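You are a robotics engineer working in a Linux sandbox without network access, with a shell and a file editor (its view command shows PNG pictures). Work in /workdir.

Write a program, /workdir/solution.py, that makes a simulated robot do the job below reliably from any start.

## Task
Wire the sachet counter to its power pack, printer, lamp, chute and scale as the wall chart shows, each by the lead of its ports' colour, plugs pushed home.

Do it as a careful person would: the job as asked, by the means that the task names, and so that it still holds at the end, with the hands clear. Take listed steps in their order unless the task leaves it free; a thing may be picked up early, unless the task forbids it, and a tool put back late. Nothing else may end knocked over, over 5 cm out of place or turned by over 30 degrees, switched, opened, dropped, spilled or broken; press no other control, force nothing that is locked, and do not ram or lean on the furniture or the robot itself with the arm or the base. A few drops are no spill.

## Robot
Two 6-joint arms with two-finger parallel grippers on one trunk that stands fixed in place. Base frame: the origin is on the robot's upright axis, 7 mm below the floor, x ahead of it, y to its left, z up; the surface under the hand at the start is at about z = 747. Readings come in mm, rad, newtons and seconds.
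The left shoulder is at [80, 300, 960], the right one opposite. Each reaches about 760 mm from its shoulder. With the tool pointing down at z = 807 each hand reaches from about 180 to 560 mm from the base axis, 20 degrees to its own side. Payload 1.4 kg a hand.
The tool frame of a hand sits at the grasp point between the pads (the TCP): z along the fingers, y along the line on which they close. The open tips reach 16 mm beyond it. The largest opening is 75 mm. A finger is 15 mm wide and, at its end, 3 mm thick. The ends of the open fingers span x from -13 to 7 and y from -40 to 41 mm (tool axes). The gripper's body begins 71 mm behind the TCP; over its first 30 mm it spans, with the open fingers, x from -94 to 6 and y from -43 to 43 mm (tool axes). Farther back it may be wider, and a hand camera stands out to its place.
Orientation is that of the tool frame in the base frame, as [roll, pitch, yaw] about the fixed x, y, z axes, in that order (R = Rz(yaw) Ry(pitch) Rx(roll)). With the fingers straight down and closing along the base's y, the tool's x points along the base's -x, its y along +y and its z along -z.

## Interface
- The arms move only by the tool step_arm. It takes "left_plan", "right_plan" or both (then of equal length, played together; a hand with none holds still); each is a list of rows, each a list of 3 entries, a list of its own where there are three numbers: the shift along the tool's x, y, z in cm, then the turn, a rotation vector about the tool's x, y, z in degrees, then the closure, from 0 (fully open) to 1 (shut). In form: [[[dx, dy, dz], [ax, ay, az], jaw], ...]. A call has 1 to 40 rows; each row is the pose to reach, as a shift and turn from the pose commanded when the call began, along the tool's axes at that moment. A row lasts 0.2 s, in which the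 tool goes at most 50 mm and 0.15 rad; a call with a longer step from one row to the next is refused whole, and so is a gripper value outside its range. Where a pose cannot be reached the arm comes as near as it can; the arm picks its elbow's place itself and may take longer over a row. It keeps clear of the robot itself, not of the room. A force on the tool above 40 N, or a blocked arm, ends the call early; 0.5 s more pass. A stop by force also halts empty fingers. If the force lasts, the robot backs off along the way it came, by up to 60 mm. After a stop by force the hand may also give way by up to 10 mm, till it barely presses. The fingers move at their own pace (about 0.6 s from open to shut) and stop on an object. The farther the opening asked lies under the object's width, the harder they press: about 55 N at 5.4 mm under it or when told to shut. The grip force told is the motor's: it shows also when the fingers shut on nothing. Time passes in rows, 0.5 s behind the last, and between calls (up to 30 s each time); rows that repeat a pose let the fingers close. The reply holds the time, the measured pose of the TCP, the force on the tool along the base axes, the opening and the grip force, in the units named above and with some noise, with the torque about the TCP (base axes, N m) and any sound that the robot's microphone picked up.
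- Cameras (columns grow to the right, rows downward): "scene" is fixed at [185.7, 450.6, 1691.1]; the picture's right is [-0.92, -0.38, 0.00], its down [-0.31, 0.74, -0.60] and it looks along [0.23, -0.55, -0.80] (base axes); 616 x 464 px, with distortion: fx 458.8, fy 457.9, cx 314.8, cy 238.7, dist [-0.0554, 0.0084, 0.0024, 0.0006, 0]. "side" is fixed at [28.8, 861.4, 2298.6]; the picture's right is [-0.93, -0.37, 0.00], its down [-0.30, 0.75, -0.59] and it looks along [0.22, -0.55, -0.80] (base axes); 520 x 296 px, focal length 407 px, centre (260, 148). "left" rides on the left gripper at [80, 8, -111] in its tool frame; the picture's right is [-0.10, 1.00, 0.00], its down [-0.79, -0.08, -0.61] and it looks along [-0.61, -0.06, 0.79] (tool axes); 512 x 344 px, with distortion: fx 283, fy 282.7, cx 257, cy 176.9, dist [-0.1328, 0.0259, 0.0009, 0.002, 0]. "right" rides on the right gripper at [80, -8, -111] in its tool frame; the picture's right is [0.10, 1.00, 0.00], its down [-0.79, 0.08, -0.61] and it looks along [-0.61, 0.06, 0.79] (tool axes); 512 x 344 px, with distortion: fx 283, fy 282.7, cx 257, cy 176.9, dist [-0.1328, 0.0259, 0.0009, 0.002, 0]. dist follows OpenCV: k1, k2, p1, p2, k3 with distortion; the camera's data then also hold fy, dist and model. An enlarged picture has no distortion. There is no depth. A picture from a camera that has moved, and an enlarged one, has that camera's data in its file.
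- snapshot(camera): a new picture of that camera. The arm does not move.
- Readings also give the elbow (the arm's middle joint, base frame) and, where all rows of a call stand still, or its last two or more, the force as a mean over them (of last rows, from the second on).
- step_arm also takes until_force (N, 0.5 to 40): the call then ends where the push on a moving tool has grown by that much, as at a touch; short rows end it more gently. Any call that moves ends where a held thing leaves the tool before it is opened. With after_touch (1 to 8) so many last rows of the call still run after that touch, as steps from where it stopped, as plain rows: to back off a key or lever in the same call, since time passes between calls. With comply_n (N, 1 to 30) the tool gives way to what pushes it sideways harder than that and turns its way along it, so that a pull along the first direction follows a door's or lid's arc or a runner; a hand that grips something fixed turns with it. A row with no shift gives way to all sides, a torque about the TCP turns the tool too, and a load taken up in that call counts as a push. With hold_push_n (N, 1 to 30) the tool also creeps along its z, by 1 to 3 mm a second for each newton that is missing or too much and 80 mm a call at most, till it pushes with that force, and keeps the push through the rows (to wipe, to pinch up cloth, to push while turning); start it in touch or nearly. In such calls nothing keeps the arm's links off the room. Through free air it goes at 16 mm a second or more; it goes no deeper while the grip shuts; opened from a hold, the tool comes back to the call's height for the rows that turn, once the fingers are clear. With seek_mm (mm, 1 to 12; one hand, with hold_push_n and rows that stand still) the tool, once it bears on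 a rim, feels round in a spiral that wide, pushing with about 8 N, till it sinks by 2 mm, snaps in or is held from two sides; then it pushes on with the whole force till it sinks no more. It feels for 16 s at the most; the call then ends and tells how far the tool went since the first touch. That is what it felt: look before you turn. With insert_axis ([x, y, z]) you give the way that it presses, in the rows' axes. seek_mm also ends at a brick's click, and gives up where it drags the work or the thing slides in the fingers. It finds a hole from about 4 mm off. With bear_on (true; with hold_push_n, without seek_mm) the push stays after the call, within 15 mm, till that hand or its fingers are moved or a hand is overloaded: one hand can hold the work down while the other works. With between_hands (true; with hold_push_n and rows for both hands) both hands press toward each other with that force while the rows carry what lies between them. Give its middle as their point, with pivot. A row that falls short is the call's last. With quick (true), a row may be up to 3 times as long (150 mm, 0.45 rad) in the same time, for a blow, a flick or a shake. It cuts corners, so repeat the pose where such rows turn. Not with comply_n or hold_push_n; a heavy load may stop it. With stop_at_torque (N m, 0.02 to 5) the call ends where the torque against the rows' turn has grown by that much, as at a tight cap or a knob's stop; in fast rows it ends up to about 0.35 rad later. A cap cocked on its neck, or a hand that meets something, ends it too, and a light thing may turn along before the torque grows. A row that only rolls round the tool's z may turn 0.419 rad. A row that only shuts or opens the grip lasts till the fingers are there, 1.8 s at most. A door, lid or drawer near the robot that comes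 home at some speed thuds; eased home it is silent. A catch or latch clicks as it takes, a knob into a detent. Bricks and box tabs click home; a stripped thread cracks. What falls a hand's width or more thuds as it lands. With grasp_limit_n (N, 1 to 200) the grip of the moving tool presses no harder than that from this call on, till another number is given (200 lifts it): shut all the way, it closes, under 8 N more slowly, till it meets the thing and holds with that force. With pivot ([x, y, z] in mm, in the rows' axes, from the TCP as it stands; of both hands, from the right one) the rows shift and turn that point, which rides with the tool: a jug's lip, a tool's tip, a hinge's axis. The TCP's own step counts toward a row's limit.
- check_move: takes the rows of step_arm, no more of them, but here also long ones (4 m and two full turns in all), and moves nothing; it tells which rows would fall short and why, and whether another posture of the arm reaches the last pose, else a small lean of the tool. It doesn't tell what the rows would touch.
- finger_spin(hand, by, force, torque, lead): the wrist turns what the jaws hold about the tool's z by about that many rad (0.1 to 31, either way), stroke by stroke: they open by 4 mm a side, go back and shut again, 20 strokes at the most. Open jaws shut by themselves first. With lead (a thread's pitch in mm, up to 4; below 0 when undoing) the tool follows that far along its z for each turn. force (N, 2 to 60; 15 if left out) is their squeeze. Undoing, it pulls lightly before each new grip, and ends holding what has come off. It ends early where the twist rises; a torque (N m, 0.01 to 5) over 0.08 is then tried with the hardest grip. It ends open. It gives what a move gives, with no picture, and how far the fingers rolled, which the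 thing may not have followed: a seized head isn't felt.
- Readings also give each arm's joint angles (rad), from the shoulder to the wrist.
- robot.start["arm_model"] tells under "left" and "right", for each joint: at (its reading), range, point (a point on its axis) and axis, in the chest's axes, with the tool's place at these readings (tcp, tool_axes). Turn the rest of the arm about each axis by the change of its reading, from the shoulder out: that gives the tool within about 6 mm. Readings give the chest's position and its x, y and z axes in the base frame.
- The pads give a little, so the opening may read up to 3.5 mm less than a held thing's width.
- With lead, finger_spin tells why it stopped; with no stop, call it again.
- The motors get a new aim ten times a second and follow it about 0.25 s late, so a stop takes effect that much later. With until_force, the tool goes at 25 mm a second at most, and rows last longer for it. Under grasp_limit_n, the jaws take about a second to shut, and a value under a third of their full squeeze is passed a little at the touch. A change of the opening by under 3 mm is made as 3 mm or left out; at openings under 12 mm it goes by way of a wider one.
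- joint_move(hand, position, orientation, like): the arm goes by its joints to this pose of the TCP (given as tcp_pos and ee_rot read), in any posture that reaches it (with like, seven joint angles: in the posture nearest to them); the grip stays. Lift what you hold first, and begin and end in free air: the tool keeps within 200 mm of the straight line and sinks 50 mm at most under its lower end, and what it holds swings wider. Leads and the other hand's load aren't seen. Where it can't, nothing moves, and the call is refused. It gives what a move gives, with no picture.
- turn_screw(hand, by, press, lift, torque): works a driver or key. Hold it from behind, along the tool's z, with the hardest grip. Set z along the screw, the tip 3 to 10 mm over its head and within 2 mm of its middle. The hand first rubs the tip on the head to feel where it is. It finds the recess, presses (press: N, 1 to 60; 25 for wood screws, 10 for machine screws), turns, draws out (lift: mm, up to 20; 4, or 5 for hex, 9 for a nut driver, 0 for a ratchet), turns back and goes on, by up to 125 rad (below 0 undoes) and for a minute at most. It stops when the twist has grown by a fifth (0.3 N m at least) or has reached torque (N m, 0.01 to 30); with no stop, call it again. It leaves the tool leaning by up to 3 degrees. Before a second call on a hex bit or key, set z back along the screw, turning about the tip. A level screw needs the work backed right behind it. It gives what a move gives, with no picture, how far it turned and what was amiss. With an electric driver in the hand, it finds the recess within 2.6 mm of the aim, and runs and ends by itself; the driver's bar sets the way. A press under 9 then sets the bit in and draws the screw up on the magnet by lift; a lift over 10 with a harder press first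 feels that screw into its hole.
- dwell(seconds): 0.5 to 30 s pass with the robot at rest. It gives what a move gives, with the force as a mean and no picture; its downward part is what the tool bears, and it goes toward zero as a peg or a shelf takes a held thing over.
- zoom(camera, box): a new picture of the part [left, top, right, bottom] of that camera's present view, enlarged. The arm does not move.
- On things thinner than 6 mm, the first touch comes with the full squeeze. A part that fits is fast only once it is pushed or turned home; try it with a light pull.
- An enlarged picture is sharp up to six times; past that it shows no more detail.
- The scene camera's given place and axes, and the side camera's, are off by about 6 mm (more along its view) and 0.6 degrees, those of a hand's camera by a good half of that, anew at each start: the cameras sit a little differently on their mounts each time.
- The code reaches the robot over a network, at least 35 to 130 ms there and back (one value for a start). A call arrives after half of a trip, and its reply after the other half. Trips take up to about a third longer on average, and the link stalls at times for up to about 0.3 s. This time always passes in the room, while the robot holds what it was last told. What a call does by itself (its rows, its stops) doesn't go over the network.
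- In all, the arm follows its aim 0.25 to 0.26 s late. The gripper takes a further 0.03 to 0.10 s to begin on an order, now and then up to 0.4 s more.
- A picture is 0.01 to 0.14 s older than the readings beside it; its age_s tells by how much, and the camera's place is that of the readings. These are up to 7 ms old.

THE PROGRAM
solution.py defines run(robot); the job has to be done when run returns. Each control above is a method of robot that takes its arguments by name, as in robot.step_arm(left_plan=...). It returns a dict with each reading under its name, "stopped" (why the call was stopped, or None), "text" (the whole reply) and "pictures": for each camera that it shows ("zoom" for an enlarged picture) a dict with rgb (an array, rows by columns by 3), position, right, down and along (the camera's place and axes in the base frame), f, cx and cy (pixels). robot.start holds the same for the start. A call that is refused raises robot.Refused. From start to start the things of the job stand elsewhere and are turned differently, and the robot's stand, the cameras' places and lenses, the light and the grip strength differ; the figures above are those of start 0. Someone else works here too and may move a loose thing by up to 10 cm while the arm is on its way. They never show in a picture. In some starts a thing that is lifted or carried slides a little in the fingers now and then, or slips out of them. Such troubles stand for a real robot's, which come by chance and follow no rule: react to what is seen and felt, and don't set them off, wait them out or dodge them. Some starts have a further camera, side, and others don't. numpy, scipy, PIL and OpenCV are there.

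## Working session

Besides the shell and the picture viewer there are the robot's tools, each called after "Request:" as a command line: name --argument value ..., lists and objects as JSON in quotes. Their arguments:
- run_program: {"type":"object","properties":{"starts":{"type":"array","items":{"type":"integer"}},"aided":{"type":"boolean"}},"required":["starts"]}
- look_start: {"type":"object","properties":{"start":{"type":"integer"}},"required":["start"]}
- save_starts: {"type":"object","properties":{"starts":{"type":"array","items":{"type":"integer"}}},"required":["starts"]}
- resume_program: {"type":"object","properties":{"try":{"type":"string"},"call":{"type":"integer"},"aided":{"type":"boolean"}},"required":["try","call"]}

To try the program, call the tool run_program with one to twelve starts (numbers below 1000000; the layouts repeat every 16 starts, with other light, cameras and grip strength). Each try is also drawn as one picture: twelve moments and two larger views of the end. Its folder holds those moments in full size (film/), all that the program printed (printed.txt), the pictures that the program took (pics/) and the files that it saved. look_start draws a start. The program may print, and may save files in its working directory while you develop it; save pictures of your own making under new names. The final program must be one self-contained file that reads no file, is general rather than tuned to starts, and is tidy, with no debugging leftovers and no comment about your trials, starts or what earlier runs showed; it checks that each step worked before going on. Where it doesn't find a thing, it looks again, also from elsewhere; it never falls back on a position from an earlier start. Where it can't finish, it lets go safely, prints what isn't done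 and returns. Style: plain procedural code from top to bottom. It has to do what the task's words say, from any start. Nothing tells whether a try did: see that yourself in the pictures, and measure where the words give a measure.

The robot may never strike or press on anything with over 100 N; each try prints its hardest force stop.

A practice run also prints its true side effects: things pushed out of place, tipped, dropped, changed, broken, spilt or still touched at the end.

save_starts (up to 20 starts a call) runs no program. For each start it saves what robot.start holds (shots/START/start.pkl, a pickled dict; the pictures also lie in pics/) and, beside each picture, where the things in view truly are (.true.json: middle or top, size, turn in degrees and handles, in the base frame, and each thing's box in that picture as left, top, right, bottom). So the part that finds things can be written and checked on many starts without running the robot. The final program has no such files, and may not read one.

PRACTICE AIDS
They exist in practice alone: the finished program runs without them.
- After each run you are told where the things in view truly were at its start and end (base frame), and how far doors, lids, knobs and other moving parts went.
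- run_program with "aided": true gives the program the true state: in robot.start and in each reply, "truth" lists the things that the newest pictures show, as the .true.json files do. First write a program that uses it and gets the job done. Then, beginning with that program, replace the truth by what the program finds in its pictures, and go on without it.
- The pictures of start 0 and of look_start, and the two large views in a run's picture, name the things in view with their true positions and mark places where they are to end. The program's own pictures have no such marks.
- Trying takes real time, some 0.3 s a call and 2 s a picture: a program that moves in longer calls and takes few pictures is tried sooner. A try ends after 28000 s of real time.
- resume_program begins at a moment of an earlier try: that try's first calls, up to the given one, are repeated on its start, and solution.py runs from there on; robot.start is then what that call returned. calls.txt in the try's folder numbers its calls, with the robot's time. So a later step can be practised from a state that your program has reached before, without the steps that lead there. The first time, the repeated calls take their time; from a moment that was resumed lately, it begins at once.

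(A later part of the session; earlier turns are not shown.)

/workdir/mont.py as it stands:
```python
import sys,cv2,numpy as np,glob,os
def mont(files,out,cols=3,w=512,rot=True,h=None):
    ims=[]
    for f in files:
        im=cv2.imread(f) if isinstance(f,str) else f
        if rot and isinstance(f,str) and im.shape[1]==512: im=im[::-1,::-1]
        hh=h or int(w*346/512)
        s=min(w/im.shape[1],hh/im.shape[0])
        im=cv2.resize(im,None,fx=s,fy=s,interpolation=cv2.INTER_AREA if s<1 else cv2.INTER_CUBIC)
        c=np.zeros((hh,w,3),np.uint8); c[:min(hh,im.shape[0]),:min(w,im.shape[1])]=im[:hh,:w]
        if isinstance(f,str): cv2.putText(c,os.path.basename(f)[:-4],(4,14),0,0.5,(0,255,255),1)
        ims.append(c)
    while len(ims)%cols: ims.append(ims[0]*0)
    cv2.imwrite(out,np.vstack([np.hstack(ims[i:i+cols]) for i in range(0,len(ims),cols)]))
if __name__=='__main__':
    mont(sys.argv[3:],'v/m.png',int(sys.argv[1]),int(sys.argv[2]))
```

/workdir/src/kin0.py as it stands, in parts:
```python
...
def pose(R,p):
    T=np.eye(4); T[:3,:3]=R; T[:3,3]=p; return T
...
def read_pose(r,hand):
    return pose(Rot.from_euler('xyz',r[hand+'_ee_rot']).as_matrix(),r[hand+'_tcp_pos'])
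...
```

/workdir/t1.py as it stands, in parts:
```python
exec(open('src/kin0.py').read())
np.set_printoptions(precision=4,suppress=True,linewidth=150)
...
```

Request:
run_program --starts '[2,21]' --aided true

```text
start 2: the program ran to its end; ended at 204 s after 212 calls; force stops 0; side effects: none; picture: runs/005_start2/film.png
truly, at the start (base frame, mm): black lead middle [414.0, 50.0, 742.0]; black plug middle [360.0, 251.0, 746.0], turned 32.0 degrees; black plug middle [403.0, -163.0, 746.0], turned 171.0 degrees; white lead middle [454.0, -104.0, 742.0]; white plug middle [450.0, 110.0, 746.0], turned -4.0 degrees; white plug middle [468.0, -317.0, 746.0], turned 178.0 degrees; yellow lead middle [198.0, -87.0, 742.0]; yellow plug middle [252.0, 112.0, 746.0], turned -27.0 degrees; yellow plug middle [266.0, -274.0, 746.0], turned -144.0 degrees; red lead middle [468.0, -16.0, 744.0]; red plug middle [483.0, 201.0, 746.0], turned -1.0 degrees; red plug middle [426.0, -229.0, 746.0], turned 162.0 degrees; blue lead middle [358.0, -74.0, 742.0]; blue plug middle [402.0, 131.0, 746.0], turned -6.0 degrees; blue plug middle [397.0, -270.0, 746.0], turned -147.0 degrees; large check weight middle [490.0, 376.0, 771.0], turned -1.0 degrees
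truly, at the end (base frame, mm): black lead middle [414.0, 50.0, 742.0]; black plug middle [360.0, 251.0, 746.0], turned 32.0 degrees; black plug middle [403.0, -163.0, 746.0], turned 171.0 degrees; white lead middle [454.0, -104.0, 742.0]; white plug middle [450.0, 110.0, 746.0], turned -4.0 degrees; white plug middle [468.0, -317.0, 746.0], turned 178.0 degrees; yellow plug middle [252.0, 112.0, 746.0], turned -27.0 degrees; yellow plug middle [266.0, -274.0, 746.0], turned -144.0 degrees; red lead middle [468.0, -16.0, 744.0]; red plug middle [483.0, 201.0, 746.0], turned -1.0 degrees; red plug middle [426.0, -229.0, 746.0], turned 162.0 degrees; blue lead middle [358.0, -74.0, 742.0]; blue plug middle [402.0, 131.0, 746.0], turned -6.0 degrees; blue plug middle [397.0, -270.0, 746.0], turned -147.0 degrees; small check weight middle [494.0, 538.0, 763.0], turned -1.0 degrees; small check weight middle [492.0, 484.0, 763.0], turned -1.0 degrees
 -460.1 -325.  -410.2] 165.4 [-0.6, 0.3, -0.1]
right 1 10 [  10.2 -160.2    3.9] [-482.6 -244.1  470.4 -462.2 -319.7 -407.5] 166.3 [0.8, -0.1, 0.1]
right 1 12 [   9.6 -157.6    4. ] [-475.9 -247.7  477.8 -468.4 -313.4 -404.9] 167.1 [0.6, -0.2, -1.6]
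right 1 10 [   9.9 -158.7    4.2] [-475.5 -244.5  470.5 -462.6 -312.2 -402.2] 167.9 [-0.1, -1.1, -1.1]
right 1 8 [   9.9 -159.5    4.1] [-474.2 -240.5  464.4 -458.9 -311.2 -398.9] 168.8 [-0.5, 0.7, -0.8]
right 1 6 [  10.4 -161.3    4. ] [-475.5 -235.6  457.1 -454.5 -308.9 -395.3] 169.6 [-0.1, 0.7, 0.0]
right 1 4 [  11.2 -164.     4.6] [-480.4 -233.7  450.1 -449.1 -309.9 -395.6] 170.4 [0.8, 1.2, -1.3]
right 1 2 [  12.  -166.9    5.1] [-485.1 -231.1  443.9 -446.1 -309.3 -396.5] 171.3 [1.5, 0.1, -0.8]
right 1 0 [  11.6 -169.5    4.6] [-491.6 -229.   439.2 -439.3 -317.4 -399.9] 172.1 [-0.1, 0.4, -0.8]
right 2 2 [  12.5 -169.1    6.6] [-489.5 -227.6  442.  -451.  -313.2 -397.9] 172.9 [0.7, 0.8, -0.3]
right 2 4 [  13.1 -168.6    8.7] [-489.7 -229.2  442.4 -453.4 -315.7 -398.9] 173.8 [0.5, -0.2, -1.1]
right 2 6 [  12.4 -168.7    9.1] [-489.4 -228.   445.  -455.2 -315.7 -398.8] 174.6 [0.6, 0.4, -1.4]
right 2 8 [  12.3 -169.2   12.1] [-490.4 -236.2  448.3 -454.3 -315.1 -399.2] 175.4 [0.9, 0.5, -2.3]
right 2 10 [  11.8 -169.    13.4] [-489.5 -238.2  450.9 -455.  -315.2 -399.2] 176.3 [0.8, 0.4, -1.0]
right 2 12 [  11.1 -169.1   15.9] [-489.3 -246.6  453.1 -448.7 -315.3 -398.5] 177.1 [0.6, 0.7, -2.0]
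right 2 10 [  11.1 -168.3   15.5] [-486.3 -249.7  450.2 -442.4 -313.3 -398.4] 177.9 [0.0, -0.2, 0.7]
right 2 8 [  11.2 -168.8   15.5] [-488.2 -255.6  447.2 -432.6 -314.4 -398.2] 178.8 [0.3, -0.2, 1.1]
right 2 6 [  11.9 -169.2   14.9] [-489.9 -256.4  444.2 -430.  -314.8 -398.9] 179.6 [-0.7, 0.0, 1.7]
right 2 4 [  12.4 -169.    12.6] [-489.7 -249.7  442.7 -435.1 -314.6 -398.8] 180.4 [-1.5, -0.3, 1.6]
right 2 2 [  12.1 -168.3   11.4] [-486.9 -250.6  440.4 -429.4 -312.5 -397.1] 181.3 [-0.2, 0.1, 1.2]
right 2 0 [  13.1 -168.3    9.9] [-488.3 -246.   438.2 -434.3 -314.3 -398.5] 182.1 [-0.2, 0.2, 1.3]
[  13.1 -168.3    9.9] 183.7
[  13.1 -168.3    9.9] 186.4
[  13.1 -168.3    9.9] 191.0
[  13.1 -168.3    9.9] 199.6
STOP stopped in row 10 (right hand): the arm was blocked; the commanded pose is now the measured one
['the right forearm leant on something, up to 43 N', 'hardest press of base, trunk or arm so far: 41 N', 'stops so far: 1', 'stopped in row 10 (right hand): the arm was blocked; the commanded pose is now the measured one']

start 21: the program ran to its end; ended at 198 s after 212 calls; force stops 0; side effects: none; picture: runs/005_start21/film.png
truly, at the start (base frame, mm): black lead middle [270.0, 15.0, 746.0]; black plug middle [326.0, 224.0, 748.0], turned -14.0 degrees; white lead middle [397.0, -49.0, 744.0]; white plug middle [421.0, 165.0, 748.0], turned -7.0 degrees; white plug middle [372.0, -263.0, 748.0], turned 173.0 degrees; yellow lead middle [268.0, -96.0, 745.0]; yellow plug middle [279.0, 121.0, 748.0], turned -3.0 degrees; red lead middle [412.0, 37.0, 747.0]; red plug middle [504.0, 226.0, 748.0], turned -28.0 degrees; red plug middle [435.0, -155.0, 749.0], turned -141.0 degrees; blue lead middle [374.0, -92.0, 745.0]; blue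 plug middle [369.0, 118.0, 748.0], turned 29.0 degrees; blue plug middle [285.0, -267.0, 748.0], turned 107.0 degrees; large check weight middle [528.0, 357.0, 774.0], turned -6.0 degrees; large check weight middle [533.0, 411.0, 774.0], turned -6.0 degrees; small check weight middle [538.0, 465.0, 765.0], turned -6.0 degrees
truly, at the end (base frame, mm): black lead middle [270.0, 15.0, 746.0]; black plug middle [326.0, 224.0, 748.0], turned -14.0 degrees; white lead middle [397.0, -49.0, 744.0]; white plug middle [421.0, 165.0, 748.0], turned -7.0 degrees; white plug middle [372.0, -263.0, 748.0], turned 173.0 degrees; yellow lead middle [268.0, -96.0, 745.0]; yellow plug middle [279.0, 121.0, 748.0], turned -3.0 degrees; red lead middle [412.0, 37.0, 747.0]; red plug middle [504.0, 226.0, 748.0], turned -28.0 degrees; red plug middle [435.0, -155.0, 749.0], turned -141.0 degrees; blue lead middle [374.0, -92.0, 745.0]; blue plug middle [369.0, 118.0, 748.0], turned 29.0 degrees; blue plug middle [285.0, -267.0, 748.0], turned 107.0 degrees; small check weight middle [543.0, 518.0, 765.0], turned -6.0 degrees; small check weight middle [538.0, 465.0, 765.0], turned -6.0 degrees; large check weight middle [533.0, 411.0, 774.0], turned -6.0 degrees
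   9.8 -170.4    7.7] [-517.8 -268.8  490.3 -473.4 -344.8 -436.5] 160.8 [0.0, -1.3, 0.4]
right 1 12 [   9.3 -168.7    8. ] [-515.2 -274.5  498.1 -477.8 -342.9 -436.4] 161.6 [0.0, -0.5, -0.4]
right 1 10 [   9.4 -169.5    8.1] [-513.6 -271.   491.1 -472.4 -340.8 -432.9] 162.4 [-0.5, -0.2, -0.9]
right 1 8 [   9.4 -170.5    7.9] [-512.5 -266.5  485.  -469.  -339.1 -429.8] 163.2 [-0.4, -0.3, -0.7]
right 1 6 [   9.9 -172.7    7.9] [-515.5 -262.3  477.9 -464.4 -338.4 -427.3] 163.9 [0.7, 0.1, -1.6]
right 1 4 [  10.7 -175.4    7.9] [-519.8 -257.8  468.  -455.1 -336.9 -423.9] 164.7 [0.7, -0.1, -1.2]
right 1 2 [  11.2 -178.3    7.9] [-526.3 -254.1  462.  -451.9 -341.  -426. ] 165.5 [2.0, 1.6, -0.7]
right 1 0 [  11.5 -179.7    8. ] [-527.  -250.5  455.  -446.9 -340.7 -424. ] 166.3 [0.9, 0.9, 0.2]
right 2 2 [  11.7 -179.6    9.7] [-526.6 -250.8  459.8 -457.5 -340.  -423.8] 167.1 [2.5, 1.1, -1.6]
right 2 4 [  12.9 -179.3   12.2] [-527.1 -252.3  458.  -458.5 -341.2 -423.8] 167.9 [0.7, 1.0, -1.8]
right 2 6 [  12.3 -179.6   14.2] [-526.9 -257.5  463.  -461.2 -339.7 -423.7] 168.7 [1.2, 0.5, 0.1]
right 2 8 [  11.7 -180.    17. ] [-527.8 -267.4  464.5 -452.9 -340.5 -424.3] 169.5 [0.1, 1.3, -1.6]
right 2 10 [  10.5 -180.5   17.7] [-528.5 -270.5  465.3 -444.5 -340.8 -424. ] 170.3 [0.3, 0.9, -1.4]
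right 2 12 [  10.1 -180.4   19.3] [-527.8 -273.6  467.  -442.9 -340.2 -423.5] 171.1 [0.9, 0.4, -2.5]
right 2 10 [   9.3 -180.7   18.4] [-528.8 -278.5  466.5 -434.8 -342.  -424.7] 171.9 [-0.3, -0.4, 0.3]
right 2 8 [   9.9 -180.6   18.7] [-528.3 -282.9  464.1 -430.8 -340.6 -423.9] 172.7 [-1.8, 0.4, 0.8]
right 2 6 [  11.5 -180.2   18.2] [-528.  -279.6  461.5 -437.7 -339.8 -423.8] 173.5 [-1.3, 0.0, 1.5]
right 2 4 [  11.2 -180.3   16.6] [-528.9 -279.6  460.1 -433.5 -341.8 -424.3] 174.3 [-0.8, 1.1, 1.9]
right 2 2 [  12.8 -179.6   16.2] [-528.2 -276.6  457.4 -440.  -342.3 -425.2] 175.1 [-1.0, 0.7, 2.4]
right 2 0 [  13.1 -179.7   14.5] [-529.3 -273.5  456.6 -442.5 -344.  -426.5] 175.8 [0.1, 0.3, 1.1]
[  13.1 -179.7   14.5] 177.4
[  13.1 -179.7   14.5] 180.0
[  13.1 -179.7   14.5] 184.6
[  13.1 -179.7   14.5] 193.2
STOP stopped in row 10 (right hand): the arm was blocked (forearm on something outside); the commanded pose is now the measured one
['the right forearm leant on something, up to 37 N', 'hardest press of base, trunk or arm so far: 34 N', 'stops so far: 1', 'stopped in row 10 (right hand): the arm was blocked (forearm on something outside); the commanded pose is now the measured one']
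```

```bash
ls -la --time-style=full-iso /workdir/runs/*/data.pkl /workdir/runs/*/solution.py; df -h /workdir
```

```text
-rw-r--r-- 1 agent agent     1877 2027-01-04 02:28:56.917204109 +0000 /workdir/runs/003_start0/solution.py
-rw-r--r-- 1 agent agent     4026 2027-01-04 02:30:21.398372105 +0000 /workdir/runs/004_start0/solution.py
-rw-r--r-- 1 agent agent 42403697 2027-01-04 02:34:22.067059784 +0000 /workdir/runs/005_start2/data.pkl
-rw-r--r-- 1 agent agent     4466 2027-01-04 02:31:59.716138590 +0000 /workdir/runs/005_start2/solution.py
-rw-r--r-- 1 agent agent 42404391 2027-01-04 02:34:18.731059625 +0000 /workdir/runs/005_start21/data.pkl
-rw-r--r-- 1 agent agent     4466 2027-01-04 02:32:00.386141708 +0000 /workdir/runs/005_start21/solution.py
Filesystem      Size  Used Avail Use% Mounted on
/dev/vda        252G  1.6G   80G   2% /
```

```bash
cd /workdir && cut -c1-330 runs/005_start2/printed.txt | head -48
```

```text
['left hand out of reach, approached as far as the arm can: row 6 (row 6: joint 4 at its end (1 is at the shoulder); short by 12.0 mm and 0.087 rad)']
['left hand out of reach, approached as far as the arm can: row 1 (row 1: joint 4 at its end (1 is at the shoulder); short by 20.0 mm and 0.0 rad)']
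left 0 2 [ 10.6 181.5   6.5] [-528.6 -252.8  461.4 -442.5 -342.1 -424.2] 53.3 [0.4, 0.3, 0.0]
left 0 4 [ 10.8 181.2   6.6] [-523.  -256.4  465.9 -441.1 -337.3 -419.5] 54.1 [-0.6, 0.4, 0.0]
left 0 6 [ 11.7 181.5   7.2] [-521.  -260.4  470.  -441.6 -336.3 -416.9] 55.0 [-1.5, 0.5, -0.9]
left 0 8 [ 15.1 180.8   9.1] [-518.3 -261.5  466.8 -443.2 -336.2 -414.4] 55.8 [-0.8, -0.1, 0.2]
left 0 10 [ 19.3 180.1  11.2] [-515.3 -260.8  460.  -442.5 -334.  -411.6] 56.7 [-0.6, 0.1, 0.9]
left 0 12 [ 20.4 181.1   8.7] [-516.2 -251.6  461.1 -446.4 -335.5 -411.3] 57.5 [-0.5, 0.0, 0.4]
left 0 10 [ 20.4 180.7   8.8] [-518.6 -247.7  454.4 -445.2 -336.8 -413.9] 58.3 [-1.2, 0.5, -0.4]
left 0 8 [ 20.3 180.4   9.1] [-522.1 -245.3  448.3 -443.6 -340.5 -418.4] 59.1 [1.2, -0.2, -0.7]
left 0 6 [ 19.  180.    8.4] [-522.8 -241.8  445.6 -443.6 -339.5 -420.1] 60.0 [1.0, -0.5, -0.3]
left 0 4 [ 17.1 180.6   7.8] [-528.2 -242.   444.8 -440.8 -344.5 -424.5] 60.8 [1.4, 0.0, -1.2]
left 0 2 [ 15.  181.3   7.9] [-533.4 -245.2  447.8 -442.7 -348.7 -429.5] 61.6 [1.4, -0.6, -0.6]
left 0 0 [ 11.5 181.7   6. ] [-535.5 -244.3  451.3 -441.5 -349.3 -431.8] 62.5 [1.8, -0.8, -1.0]
left 1 2 [ 11.1 182.6   6. ] [-533.6 -242.   446.6 -437.2 -347.  -428.2] 63.3 [1.6, -0.1, -1.7]
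left 1 4 [ 11.3 183.5   5.8] [-533.1 -236.9  440.1 -434.2 -347.2 -426.6] 64.2 [0.8, -1.1, -1.1]
left 1 6 [ 11.1 185.7   6.1] [-536.2 -236.   436.6 -431.2 -348.6 -426.3] 65.0 [1.9, -1.2, -0.8]
left 1 8 [ 10.5 187.6   6. ] [-539.8 -235.1  432.6 -425.3 -354.  -428.3] 65.8 [0.9, -0.3, -0.4]
left 1 10 [ 10.9 190.1   5.7] [-545.8 -230.5  425.2 -419.7 -359.7 -430.5] 66.7 [1.4, -0.6, -0.5]
left 1 12 [ 10.7 191.3   5.4] [-545.2 -226.2  420.4 -417.4 -358.3 -427.6] 67.5 [2.2, -0.9, -0.2]
left 1 10 [  9.2 190.8   5. ] [-546.5 -232.9  431.2 -421.1 -359.3 -431.2] 68.3 [1.1, -0.8, -1.4]
left 1 8 [  9.7 190.2   5.2] [-549.7 -235.7  437.3 -428.6 -362.7 -435.4] 69.2 [1.9, 0.4, 0.1]
left 1 6 [  9.7 186.7   5.5] [-543.1 -238.4  445.  -439.2 -362.1 -437. ] 70.0 [0.1, 0.6, 0.0]
left 1 4 [  9.3 184.7   5.7] [-541.1 -243.9  450.9 -440.5 -363.7 -440.5] 70.8 [0.9, 0.1, -0.9]
left 1 2 [  8.8 182.3   5.6] [-537.9 -247.5  459.1 -447.9 -364.7 -441.8] 71.7 [0.0, -0.6, -1.3]
left 1 0 [  8.5 180.4   5.6] [-534.4 -251.2  465.2 -451.4 -361.3 -440.8] 72.5 [-1.7, 1.1, -0.1]
left 2 2 [  8.5 179.3   6. ] [-530.  -246.3  466.6 -458.1 -357.7 -438.3] 73.3 [0.4, 0.8, -1.9]
left 2 4 [  8.5 179.8   7.9] [-531.7 -249.7  468.9 -459.3 -358.7 -439.7] 74.2 [0.4, 0.2, -1.9]
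left 2 6 [  8.8 179.5   9.6] [-531.1 -251.6  465.9 -452.2 -358.5 -438.9] 75.0 [1.2, 0.6, -2.0]
left 2 8 [  8.3 179.6  12.3] [-531.6 -260.3  468.9 -448.8 -359.8 -439.1] 75.9 [0.3, 0.8, -1.6]
left 2 10 [  7.9 179.7  14.1] [-530.3 -264.5  470.2 -445.5 -356.8 -438.2] 76.7 [0.0, -0.2, -1.8]
left 2 12 [  7.2 179.4  15.2] [-528.7 -266.5  471.7 -442.7 -355.9 -436.8] 77.5 [0.1, 0.4, -1.8]
left 2 10 [  7.3 179.8  15. ] [-530.4 -271.2  469.7 -436.2 -357.2 -437.9] 78.4 [-0.9, 0.3, 0.0]
left 2 8 [  7.3 179.9  14.9] [-530.8 -276.5  467.6 -428.9 -357.5 -438.1] 79.2 [-0.7, 0.1, 0.0]
left 2 6 [  7.9 179.8  13.5] [-531.  -273.5  464.7 -429.  -357.6 -438.2] 80.0 [-0.6, 1.5, 0.5]
left 2 4 [  8.2 180.   12.1] [-532.  -271.7  463.4 -429.6 -358.5 -438.9] 80.9 [-0.9, 0.1, 0.5]
left 2 2 [  9.1 179.8  10.9] [-531.  -268.2  460.6 -432.  -355.8 -437.4] 81.7 [-1.3, 1.0, 1.0]
left 2 0 [  9.9 179.5   9. ] [-531.7 -261.8  459.5 -439.7 -358.  -438.2] 82.5 [0.1, 0.3, 1.6]
[  9.9 179.5   9.1] 84.2
[  9.9 179.5   9.1] 86.8
[  9.9 179.5   9.1] 91.4
[  9.9 179.4   9.1] 100.0
['right hand out of reach, approached as far as the arm can: row 6 (row 6: joint 4 at its end (1 is at the shoulder); short by 10.0 mm and 0.087 rad)']
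['right hand out of reach, approached as far as the arm can: row 6 (row 6: joint 4 at its end (1 is at the shoulder); short by 10.0 mm and 0.0 rad)']
['right hand out of reach, approached as far as the arm can: row 2 (row 2: joint 4 at its end (1 is at the shoulder); short by 31.0 mm and 0.0 rad)']
right 0 2 [  12.2 -166.9   10.3] [-479.2 -253.7  445.9 -431.9 -309.7 -391.7] 153.0 [-0.3, 1.4, 1.3]
right 0 4 [  11.6 -167.4    7.8] [-475.2 -249.4  450.4 -431.2 -305.2 -387.4] 153.8 [-1.8, 0.1, 2.4]
right 0 6 [  13.3 -168.     8.2] [-475.  -250.3  452.  -432.6 -305.3 -386.7] 154.7 [-1.9, 0.1, 1.0]
```

View /workdir/runs/005_start21/film.png

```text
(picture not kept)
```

```bash
cd /workdir && cat > t2.py <<'E'
exec(open('src/kin0.py').read())
from mont import mont
data,fr=pickle.load(open('runs/005_start2/data.pkl','rb'))
ims=[]
for i,d in enumerate(data):
    if d['tag'] in('top','front','frontz') or i in (10,11):
        im=d['pic']['rgb'][::-1,::-1,::-1].copy(); cv2.putText(im,str(i),(5,20),0,.7,(0,255,255),2); ims.append(im)
mont(ims[:20],'v/m.png',4,480)
E
python3 t2.py
```

```text
(no output)
```

View /workdir/v/m.png

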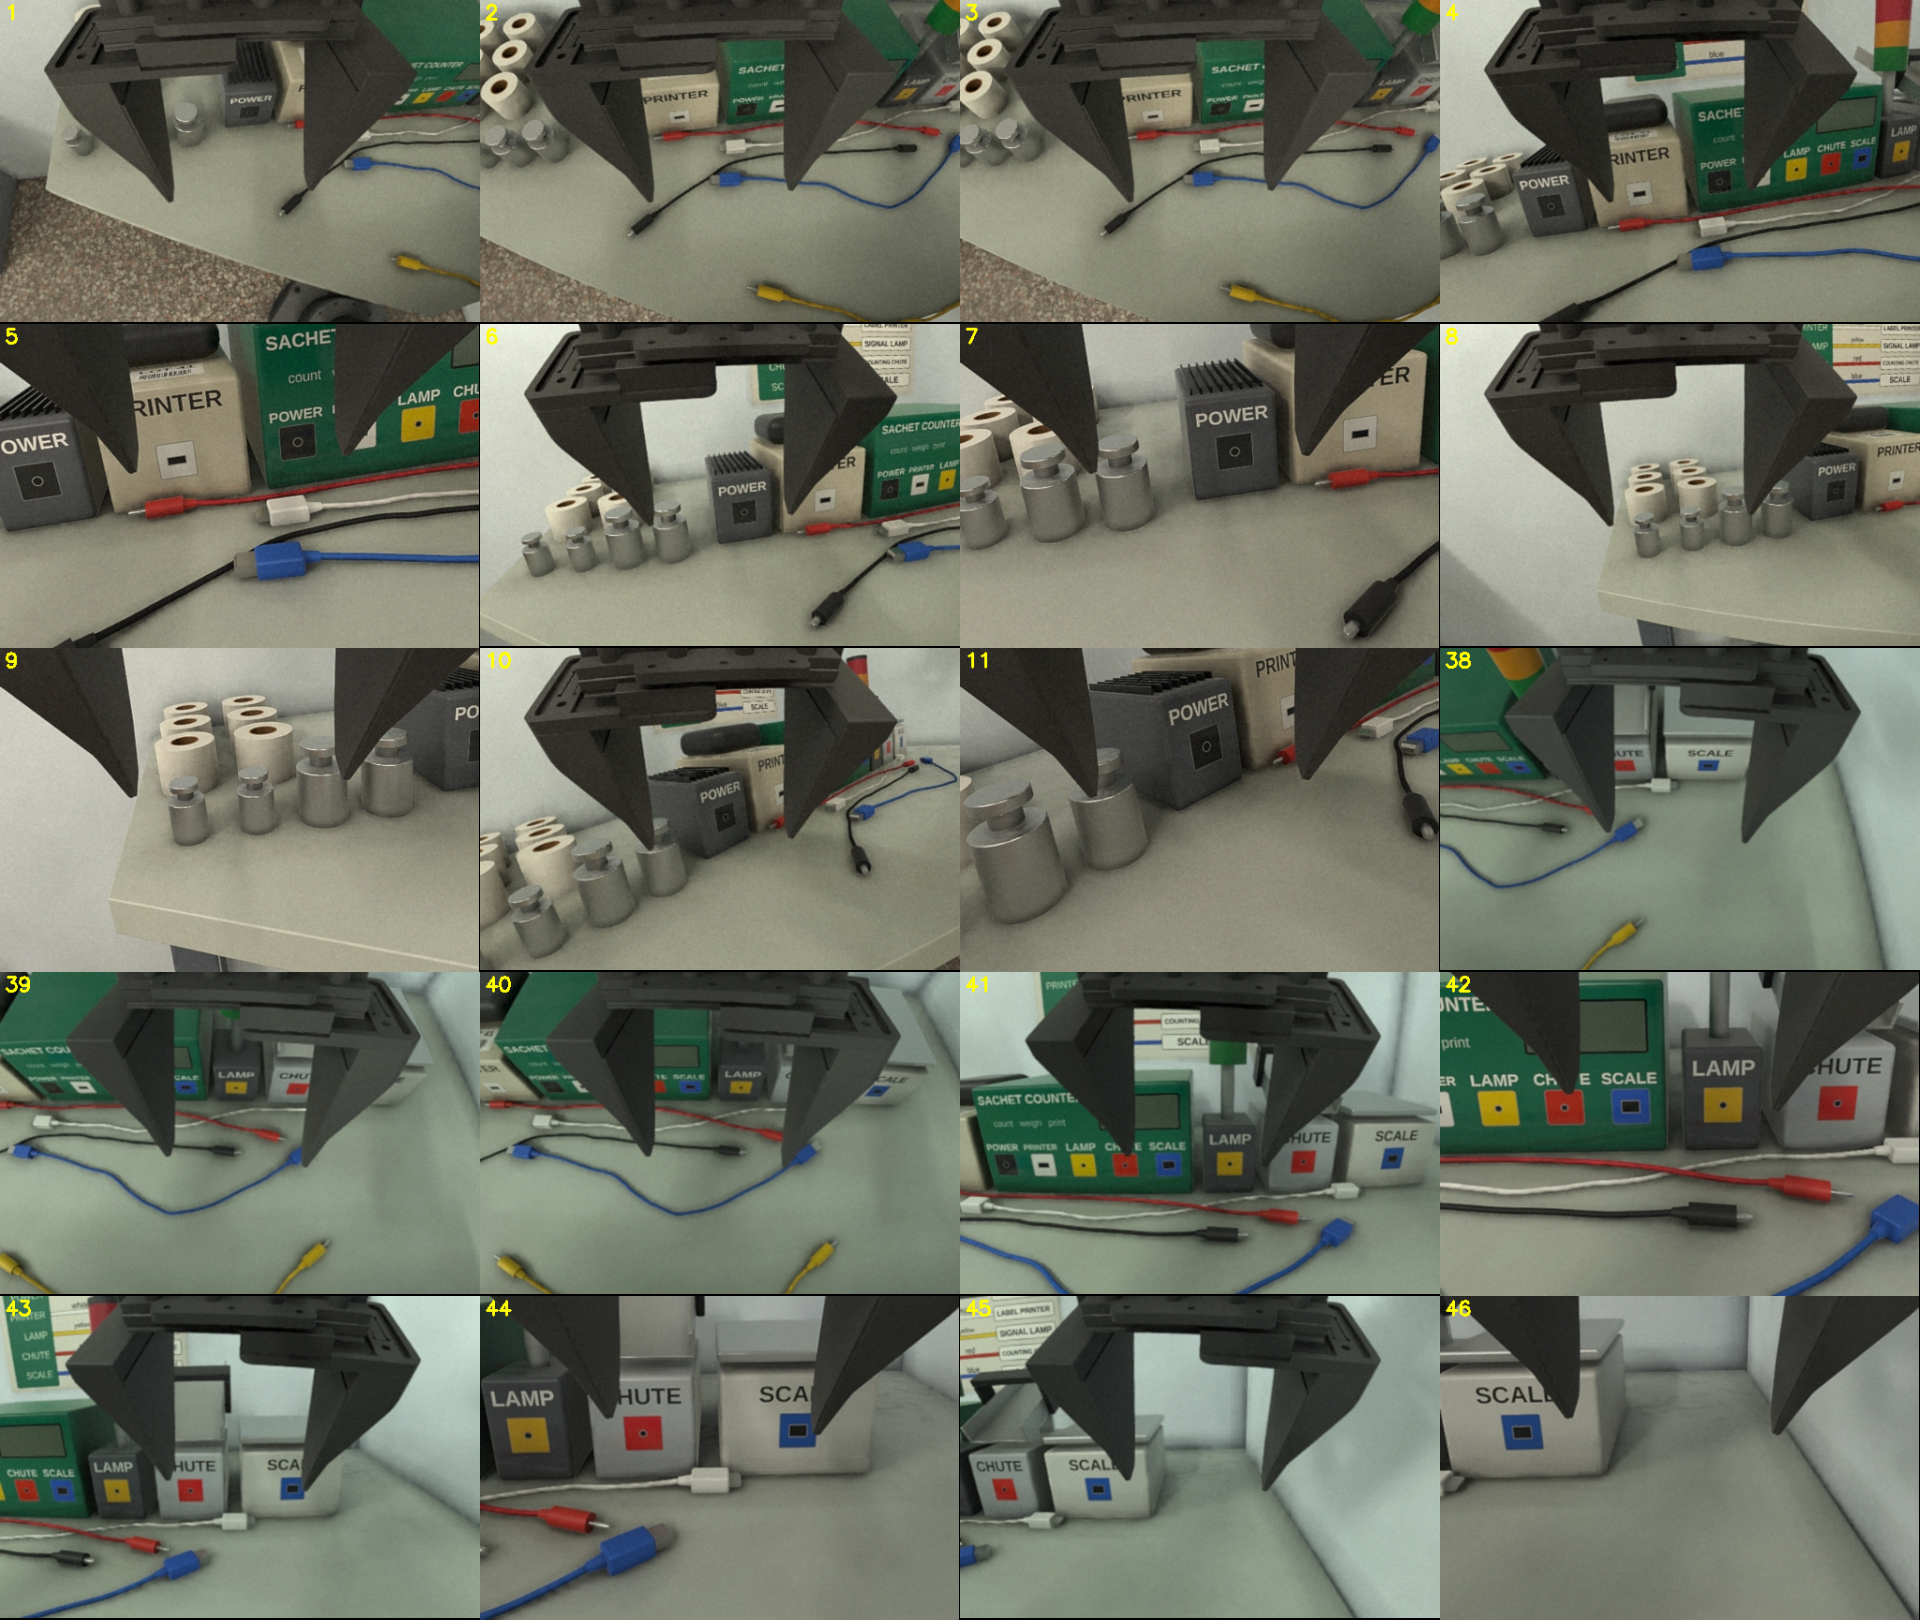

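```bash
cd /workdir && cat > t3.py <<'E'
exec(open('src/kin0.py').read())
import json
from mont import mont
def load(f):
    p=json.load(open(f[:-4]+'.json')); p['rgb']=cv2.imread(f)[:,:,::-1].copy(); return p
def camT(p): return pose(np.array([p['right'],p['down'],p['along']]).T,p['position'])
p=load('runs/003_start0/pics/007_zoom.png')
hsv=cv2.cvtColor(p['rgb'],cv2.COLOR_RGB2HSV)
src=[];dst=[]
for k,(lo,hi) in enumerate([(18,35),(-8,8),(105,125)]):
    h=hsv[...,0].astype(int); h[h>160]-=180
    m=((h>lo)&(h<hi)&(hsv[...,1]>100)).astype(np.uint8)
    cs,_=cv2.findContours(m,cv2.RETR_EXTERNAL,cv2.CHAIN_APPROX_NONE)
    for c in cs:
        if cv2.contourArea(c)>1000: print(k,cv2.approxPolyDP(cv2.convexHull(c),5,True).reshape(-1,2).tolist())
cv2.imwrite('v/m.png',np.vstack([cv2.resize(p['rgb'][::-1,::-1,::-1][120:250],None,fx=3.5,fy=3.5,interpolation=cv2.INTER_CUBIC),cv2.resize(load('runs/003_start0/pics/008_zoom.png')['rgb'][::-1,::-1,::-1][90:200],None,fx=3.5,fy=3.5,interpolation=cv2.INTER_CUBIC)]))
data,fr=pickle.load(open('runs/005_start2/data.pkl','rb'))
def ray(i,u,v):
    p=data[i]['pic']; u=511-u*512/480; v=343-v*512/480
    K=np.array([[p['f'],0,p['cx']],[0,p['fy'],p['cy']],[0,0,1]])
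    x=cv2.undistortPoints(np.array([[[u,v]]]),K,p['dist'])[0,0]
    return camT(p)[:3,3],camT(p)[:3,:3]@[*x,1]
for i,pts in [(41,[(46,194),(84,193),(123,193),(165,193),(208,193),(270,192),(343,190),(432,187),(123,220)]),(4,[(109,206),(199,194),(279,181),(356,169),(390,164),(422,158),(461,152)])]:
    for u,v in pts:
        o,d=ray(i,u,v); print(i,np.round(o+d*(505-o[0])/d[0],1))
E
python3 t3.py
```

```text
0 [[328, 138], [388, 141], [392, 198], [330, 195]]
1 [[211, 132], [273, 133], [275, 192], [212, 190]]
1 [[115, 0], [272, 0], [436, 15], [510, 27], [511, 38]]
2 [[90, 122], [155, 127], [149, 187], [83, 181]]
41 [505.  141.1 734. ]
41 [505.   77.6 742.9]
41 [505.   19.2 749.2]
41 [505.  -38.6 755.2]
41 [505.  -94.  760.5]
41 [ 505.  -169.8  768.5]
41 [ 505.  -257.5  777.9]
41 [ 505.  -369.8  789.1]
41 [505.   23.8 707.8]
4 [505.  303.8 755.7]
4 [505.  190.1 763.1]
4 [505.   90.6 771.5]
4 [505.  -11.3 778.2]
4 [505.  -60.6 780.6]
4 [ 505.  -110.3  784.8]
4 [ 505.  -177.3  788. ]
```

View /workdir/v/m.png

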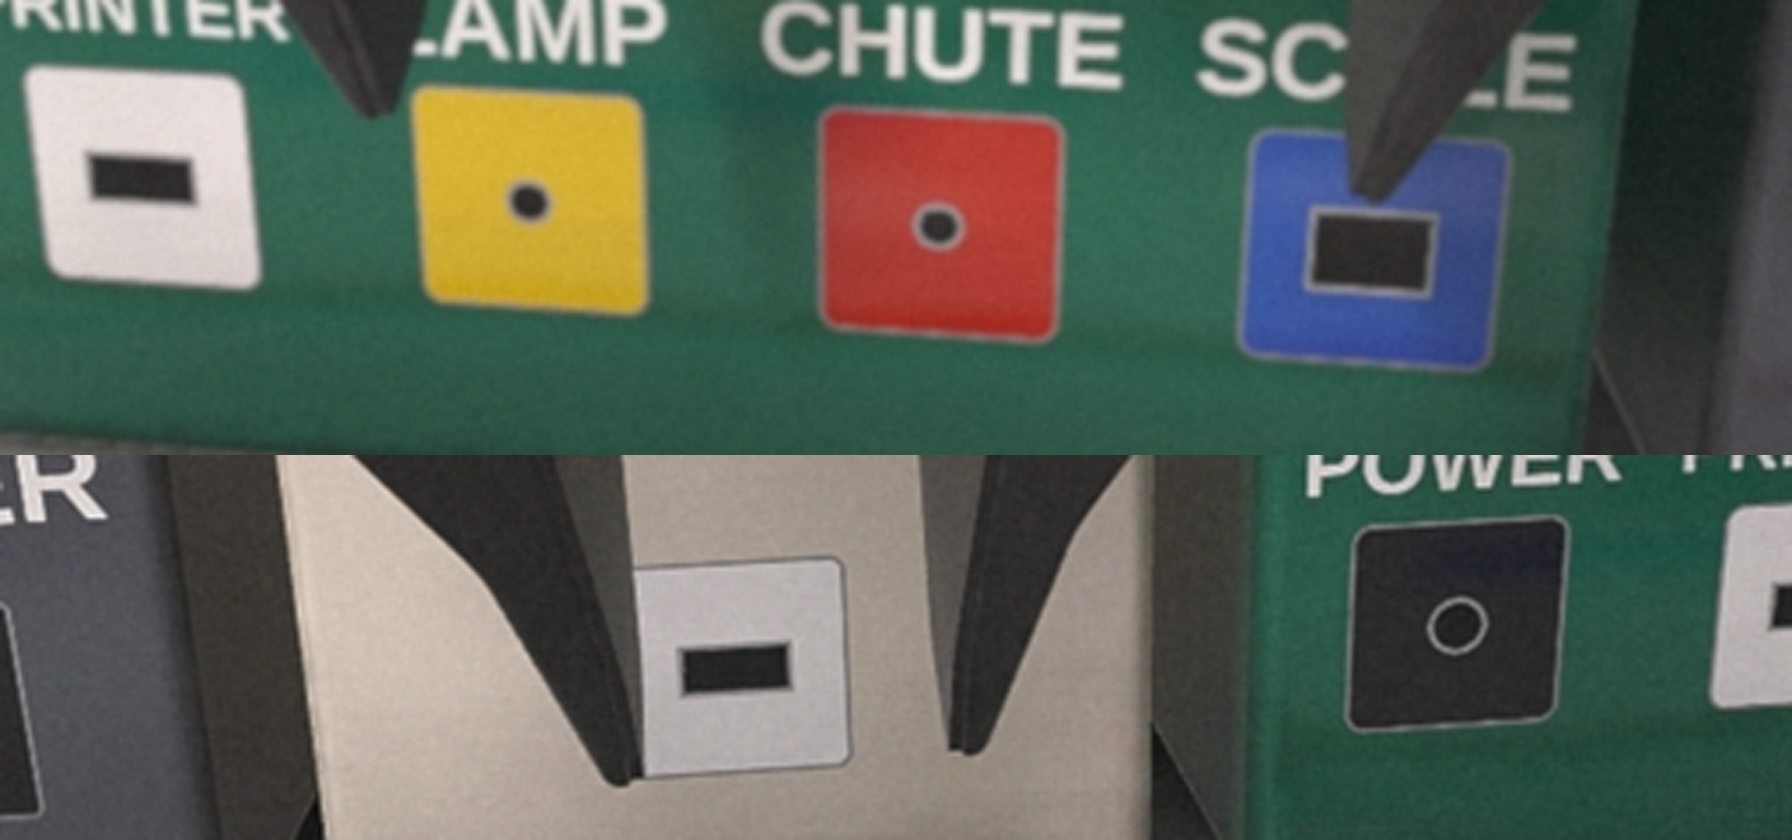

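```bash
cd /workdir && cat > src/vis0.py <<'E'
from scipy.special import ndtr
PLATE=14.5
HOLE={'black':(3.5,3.5,3.5),'white':(6.9,3.1,0.3),'yellow':(2.55,2.55,2.55),'red':(2.55,2.55,2.55),'blue':(6.8,4.8,0.3)}
def inv(T):
    return pose(T[:3,:3].T,-T[:3,:3].T@T[:3,3])
def apply(T,X): return np.asarray(X)@T[:3,:3].T+T[:3,3]
def twist(x): return pose(Rot.from_rotvec(x[:3]).as_matrix(),x[3:])
def untwist(T): return np.r_[Rot.from_matrix(T[:3,:3]).as_rotvec(),T[:3,3]]
def make_view(p):
    img=p['rgb']
    if 'dist' in p:
        K=np.array([[p['f'],0,p['cx']],[0,p['fy'],p['cy']],[0,0,1]]); K2=K.copy(); K2[1,1]=p['f']
        img=cv2.undistort(img,K,np.array(p['dist'],float),None,K2)
    u,_,vt=np.linalg.svd(np.array([p['right'],p['down'],p['along']]).T)
    return dict(img=img.astype(np.float32),f=p['f'],c=np.array([p['cx'],p['cy']]),T=pose(u@vt,p['position']))
def project(view,C,X):
    Y=(np.asarray(X)-C[:3,3])@C[:3,:3]
    return view['c']+view['f']*Y[...,:2]/np.maximum(Y[...,2:],1.0)
def sample(img,uv,border=0):
    m=np.clip(uv,-1e4,1e4).astype(np.float32)
    if m.ndim==2: return cv2.remap(img,m[None],None,cv2.INTER_LINEAR,borderValue=border)[0]
    return cv2.remap(img,m,None,cv2.INTER_LINEAR,borderValue=border)
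def box_distance(y,z,a,b,r):
    u,v=np.abs(y)-a+r,np.abs(z)-b+r
    return np.hypot(np.maximum(u,0),np.maximum(v,0))+np.minimum(np.maximum(u,v),0)-r
FINGER=[(16,-5,3),(-5,-28,8.5),(-30,-58,22),(-58,-94,38),(-75,-94,38)]
def finger_mask(view,M,width,pad):
    m=np.zeros(view['img'].shape[:2],np.uint8)
    for s in(-1,1):
        for a,b in zip(FINGER,FINGER[1:]):
            X=[[x,s*(width/2+y),z] for z,x0,t in(a,b) for x in(x0,6.5) for y in(0,t)]
            cv2.fillConvexPoly(m,cv2.convexHull(project(view,M,X).astype(np.int32)),1)
    X=[[x,y,z] for x in(-94,6.5) for y in(-50,50) for z in(-62,-100)]
    cv2.fillConvexPoly(m,cv2.convexHull(project(view,M,X).astype(np.int32)),1)
    k=2*int(pad*view['f']/140)+1
    return cv2.dilate(m,np.ones((k,k),np.uint8))
def plate_terms(view,C,centre,colour,blur,free):
    d=centre-C[:3,3]; depth=d@C[:3,2]
    if depth<30 or d[0]<0.3*np.linalg.norm(d): return None
    px=depth/view['f']; step=max(0.3,0.6*px)
    g=np.arange(-int((PLATE+2.2+blur)/step),int((PLATE+2.2+blur)/step)+1)*step
    y,z=np.meshgrid(g,g); X=centre+np.dstack([0*y,y,z]); uv=project(view,C,X)
    ok=(sample(free,uv)>0.99).astype(np.float32)
    if ok.mean()<0.2: return None
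    I=sample(view['img'],uv)
    if blur>0:
        I=cv2.GaussianBlur(I*ok[...,None],(0,0),blur/step)/np.maximum(cv2.GaussianBlur(ok,(0,0),blur/step),1e-3)[...,None]
    sg=np.sqrt(blur**2+(0.9*px)**2+0.15**2)
    s=box_distance(y,z,PLATE,PLATE,1.6)/sg; h=box_distance(y,z,*HOLE[colour])/sg
    B=np.dstack([ndtr(-s),np.exp(-s*s/2)*min(1,0.25/sg),ndtr(-h),np.exp(-h*h/2)*min(1,0.35/sg),np.ones_like(y),y/100,z/100])
    Bz,By=np.gradient(B[...,:4],step,axis=(0,1))
    k=ok>0; B,By,Bz,I,X=B[k],By[k],Bz[k],I[k],X[k]
    w=np.ones(len(B))
    for _ in range(3):
        P=np.linalg.solve(B.T@(B*w[:,None])+np.diag([1,1,1,1,0,1,1])*2e-4*len(B),B.T*w)
        c=P@I; r=I-B@c; e=np.linalg.norm(r,axis=1)
        contrast=np.linalg.norm(c[:4],axis=1).max()
        sc=max(3*np.median(e),0.15*contrast); w=1/(1+(e/sc)**2)**2
    D=X-C[:3,3]; H=np.zeros((6,6)); b=np.zeros(6)
    for ch in range(3):
        gy,gz=By@c[:4,ch],Bz@c[:4,ch]
        G=np.c_[-(gy*D[:,1]+gz*D[:,2])/D[:,0],gy,gz]
        J=np.c_[np.cross(D,G),G]; J-=B@(P@J)
        H+=J.T@(J*w[:,None]); b+=J.T@(w*r[:,ch])
    var=(w*e*e).sum()/w.sum()+4
    sig=B[:,:4]@c[:4]; sig-=sig.mean(0)
    quality=(sig**2).sum()/((sig**2).sum()+(e*e).sum())
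    k=step**2/(var*12*sg*sg)
    return dict(H=H*k,b=b*k,quality=quality,seen=ok.mean(),c=c)
def nudge(C,x):
    return pose(Rot.from_rotvec(x[:3]).as_matrix()@C[:3,:3],C[:3,3]+x[3:])
def gap(C,C0):
    return np.r_[Rot.from_matrix(C[:3,:3]@C0[:3,:3].T).as_rotvec(),C[:3,3]-C0[:3,3]]
E
cat > t4.py <<'E'
exec(open('src/kin0.py').read()); exec(open('src/vis0.py').read())
np.set_printoptions(precision=2,suppress=True,linewidth=170)
from mont import mont
data,fr=pickle.load(open('runs/005_start2/data.pkl','rb'))
cols=['black','white','black','white','yellow','red','blue','yellow','red','blue']
P=np.array([[0,y,0] for y in [290,190,100,50,0,-50,-100,-172,-260,-375]],float)
def prep(d):
    v=make_view(d['pic']); h=d['hand']; v['M']=inv(read_pose(d['r'],h))@v['T']
    v['free']=(1-finger_mask(v,v['M'],d['r'][h+'_width'],4)).astype(np.float32); return v
def fit(v,C,P,blurs,H0):
    C0=C
    for blur in blurs:
        ts=[plate_terms(v,C,p,c,blur,v['free']) for p,c in zip(P,cols)]
        H=H0+sum(t['H'] for t in ts if t); b=sum(t['b'] for t in ts if t)-H0@gap(C,C0)
        C=nudge(C,np.linalg.solve(H,b))
    return C,ts,H
def draw(v,C,P):
    im=cv2.resize((v['img']*(0.6+0.4*v['free'][...,None])).astype(np.uint8)[:,:,::-1],None,fx=2,fy=2)
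    for p in P:
        uv=project(v,C,p+np.array([[0,-1,-1],[0,1,-1],[0,1,1],[0,-1,1]])*PLATE)
        cv2.polylines(im,[((uv*2+.5)*8).astype(np.int32)],True,(255,0,255),1,cv2.LINE_AA,3)
    return im[::-1,::-1].copy()
if __name__=='__main__':
  views=[]
  for i,ks,pts in [(41,[2,3,4,5,6,7,8,9],[(46,194),(84,193),(123,193),(165,193),(208,193),(270,192),(343,190),(432,187)]),(4,[0,1,2,4,5,6,7],[(109,206),(199,194),(279,181),(356,169),(390,164),(422,158),(461,152)])]:
    p=data[i]['pic']; v=prep(data[i])
    K=np.array([[p['f'],0,p['cx']],[0,p['fy'],p['cy']],[0,0,1]])
    x=cv2.undistortPoints((np.array([511,343])-np.array(pts)*512/480)[None],K,p['dist']).reshape(-1,2)*v['f']+v['c']
    C0=v['T'].copy(); C0[:3,3]-=[505,0,775]
    from scipy.optimize import least_squares
    sel=[j for j,k in enumerate(ks) if 2<=k<=6]
    s=least_squares(lambda a:np.r_[(project(v,nudge(C0,a),P[ks])-x)[sel].ravel(),a/[.1,.1,.1,20,20,20]],np.zeros(6))
    C=nudge(C0,s.x); print(s.x)
    for k,u in zip(ks,x):
        d=C[:3,:3]@np.r_[(u-v['c'])/v['f'],1]; X=C[:3,3]-d*C[0,3]/d[0]; print(k,X)
        if not 2<=k<=6: P[k]=X
    C,ts,H=fit(v,C,P,[2,2,1,1,0,0,0],np.diag([100,100,100,.01,.01,.01]))
    print(gap(C,C0),[t and round(t['quality'],2) for t in ts],np.sqrt(np.diag(np.linalg.inv(H)))*[57,57,57,1,1,1])
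    views.append(draw(v,C,P))
  mont(views,'v/m.png',2,950)
E
python3 t4.py
```

```text
[ 0.07 -0.02 -0.1  14.32 16.11 -3.95]
2 [  0.   100.62  -0.88]
3 [ 0.   49.25  0.66]
4 [0.   0.19 0.58]
5 [  0.   -50.09   0.18]
6 [   0.   -100.02   -0.56]
7 [   0.   -171.5    -0.96]
8 [   0.   -258.72   -1.33]
9 [   0.   -378.53   -2.64]
[ 0.07 -0.02 -0.1  13.19 15.24 -6.9 ] [None, None, np.float64(0.87), np.float64(0.98), np.float64(0.95), np.float64(0.93), np.float64(0.85), np.float64(0.94), np.float64(0.95), np.float64(0.98)] [0.01 0.22 0.03 0.48 0.21 1.08]
[ 0.06 -0.02 -0.02  5.96  6.33 -0.47]
0 [  0.   307.07  -1.98]
1 [  0.   197.55  -1.9 ]
2 [  0.   100.21   0.01]
4 [ 0.   -0.59  0.16]
5 [  0.   -49.78  -0.55]
6 [  0.   -99.86   0.38]
7 [   0.   -167.72   -0.66]
[ 0.06 -0.01 -0.01  4.82  4.1   2.  ] [np.float64(0.91), np.float64(0.96), np.float64(0.8), None, np.float64(0.92), np.float64(0.93), np.float64(0.89), None, None, None] [0.03 0.42 0.05 0.99 0.41 2.16]
```

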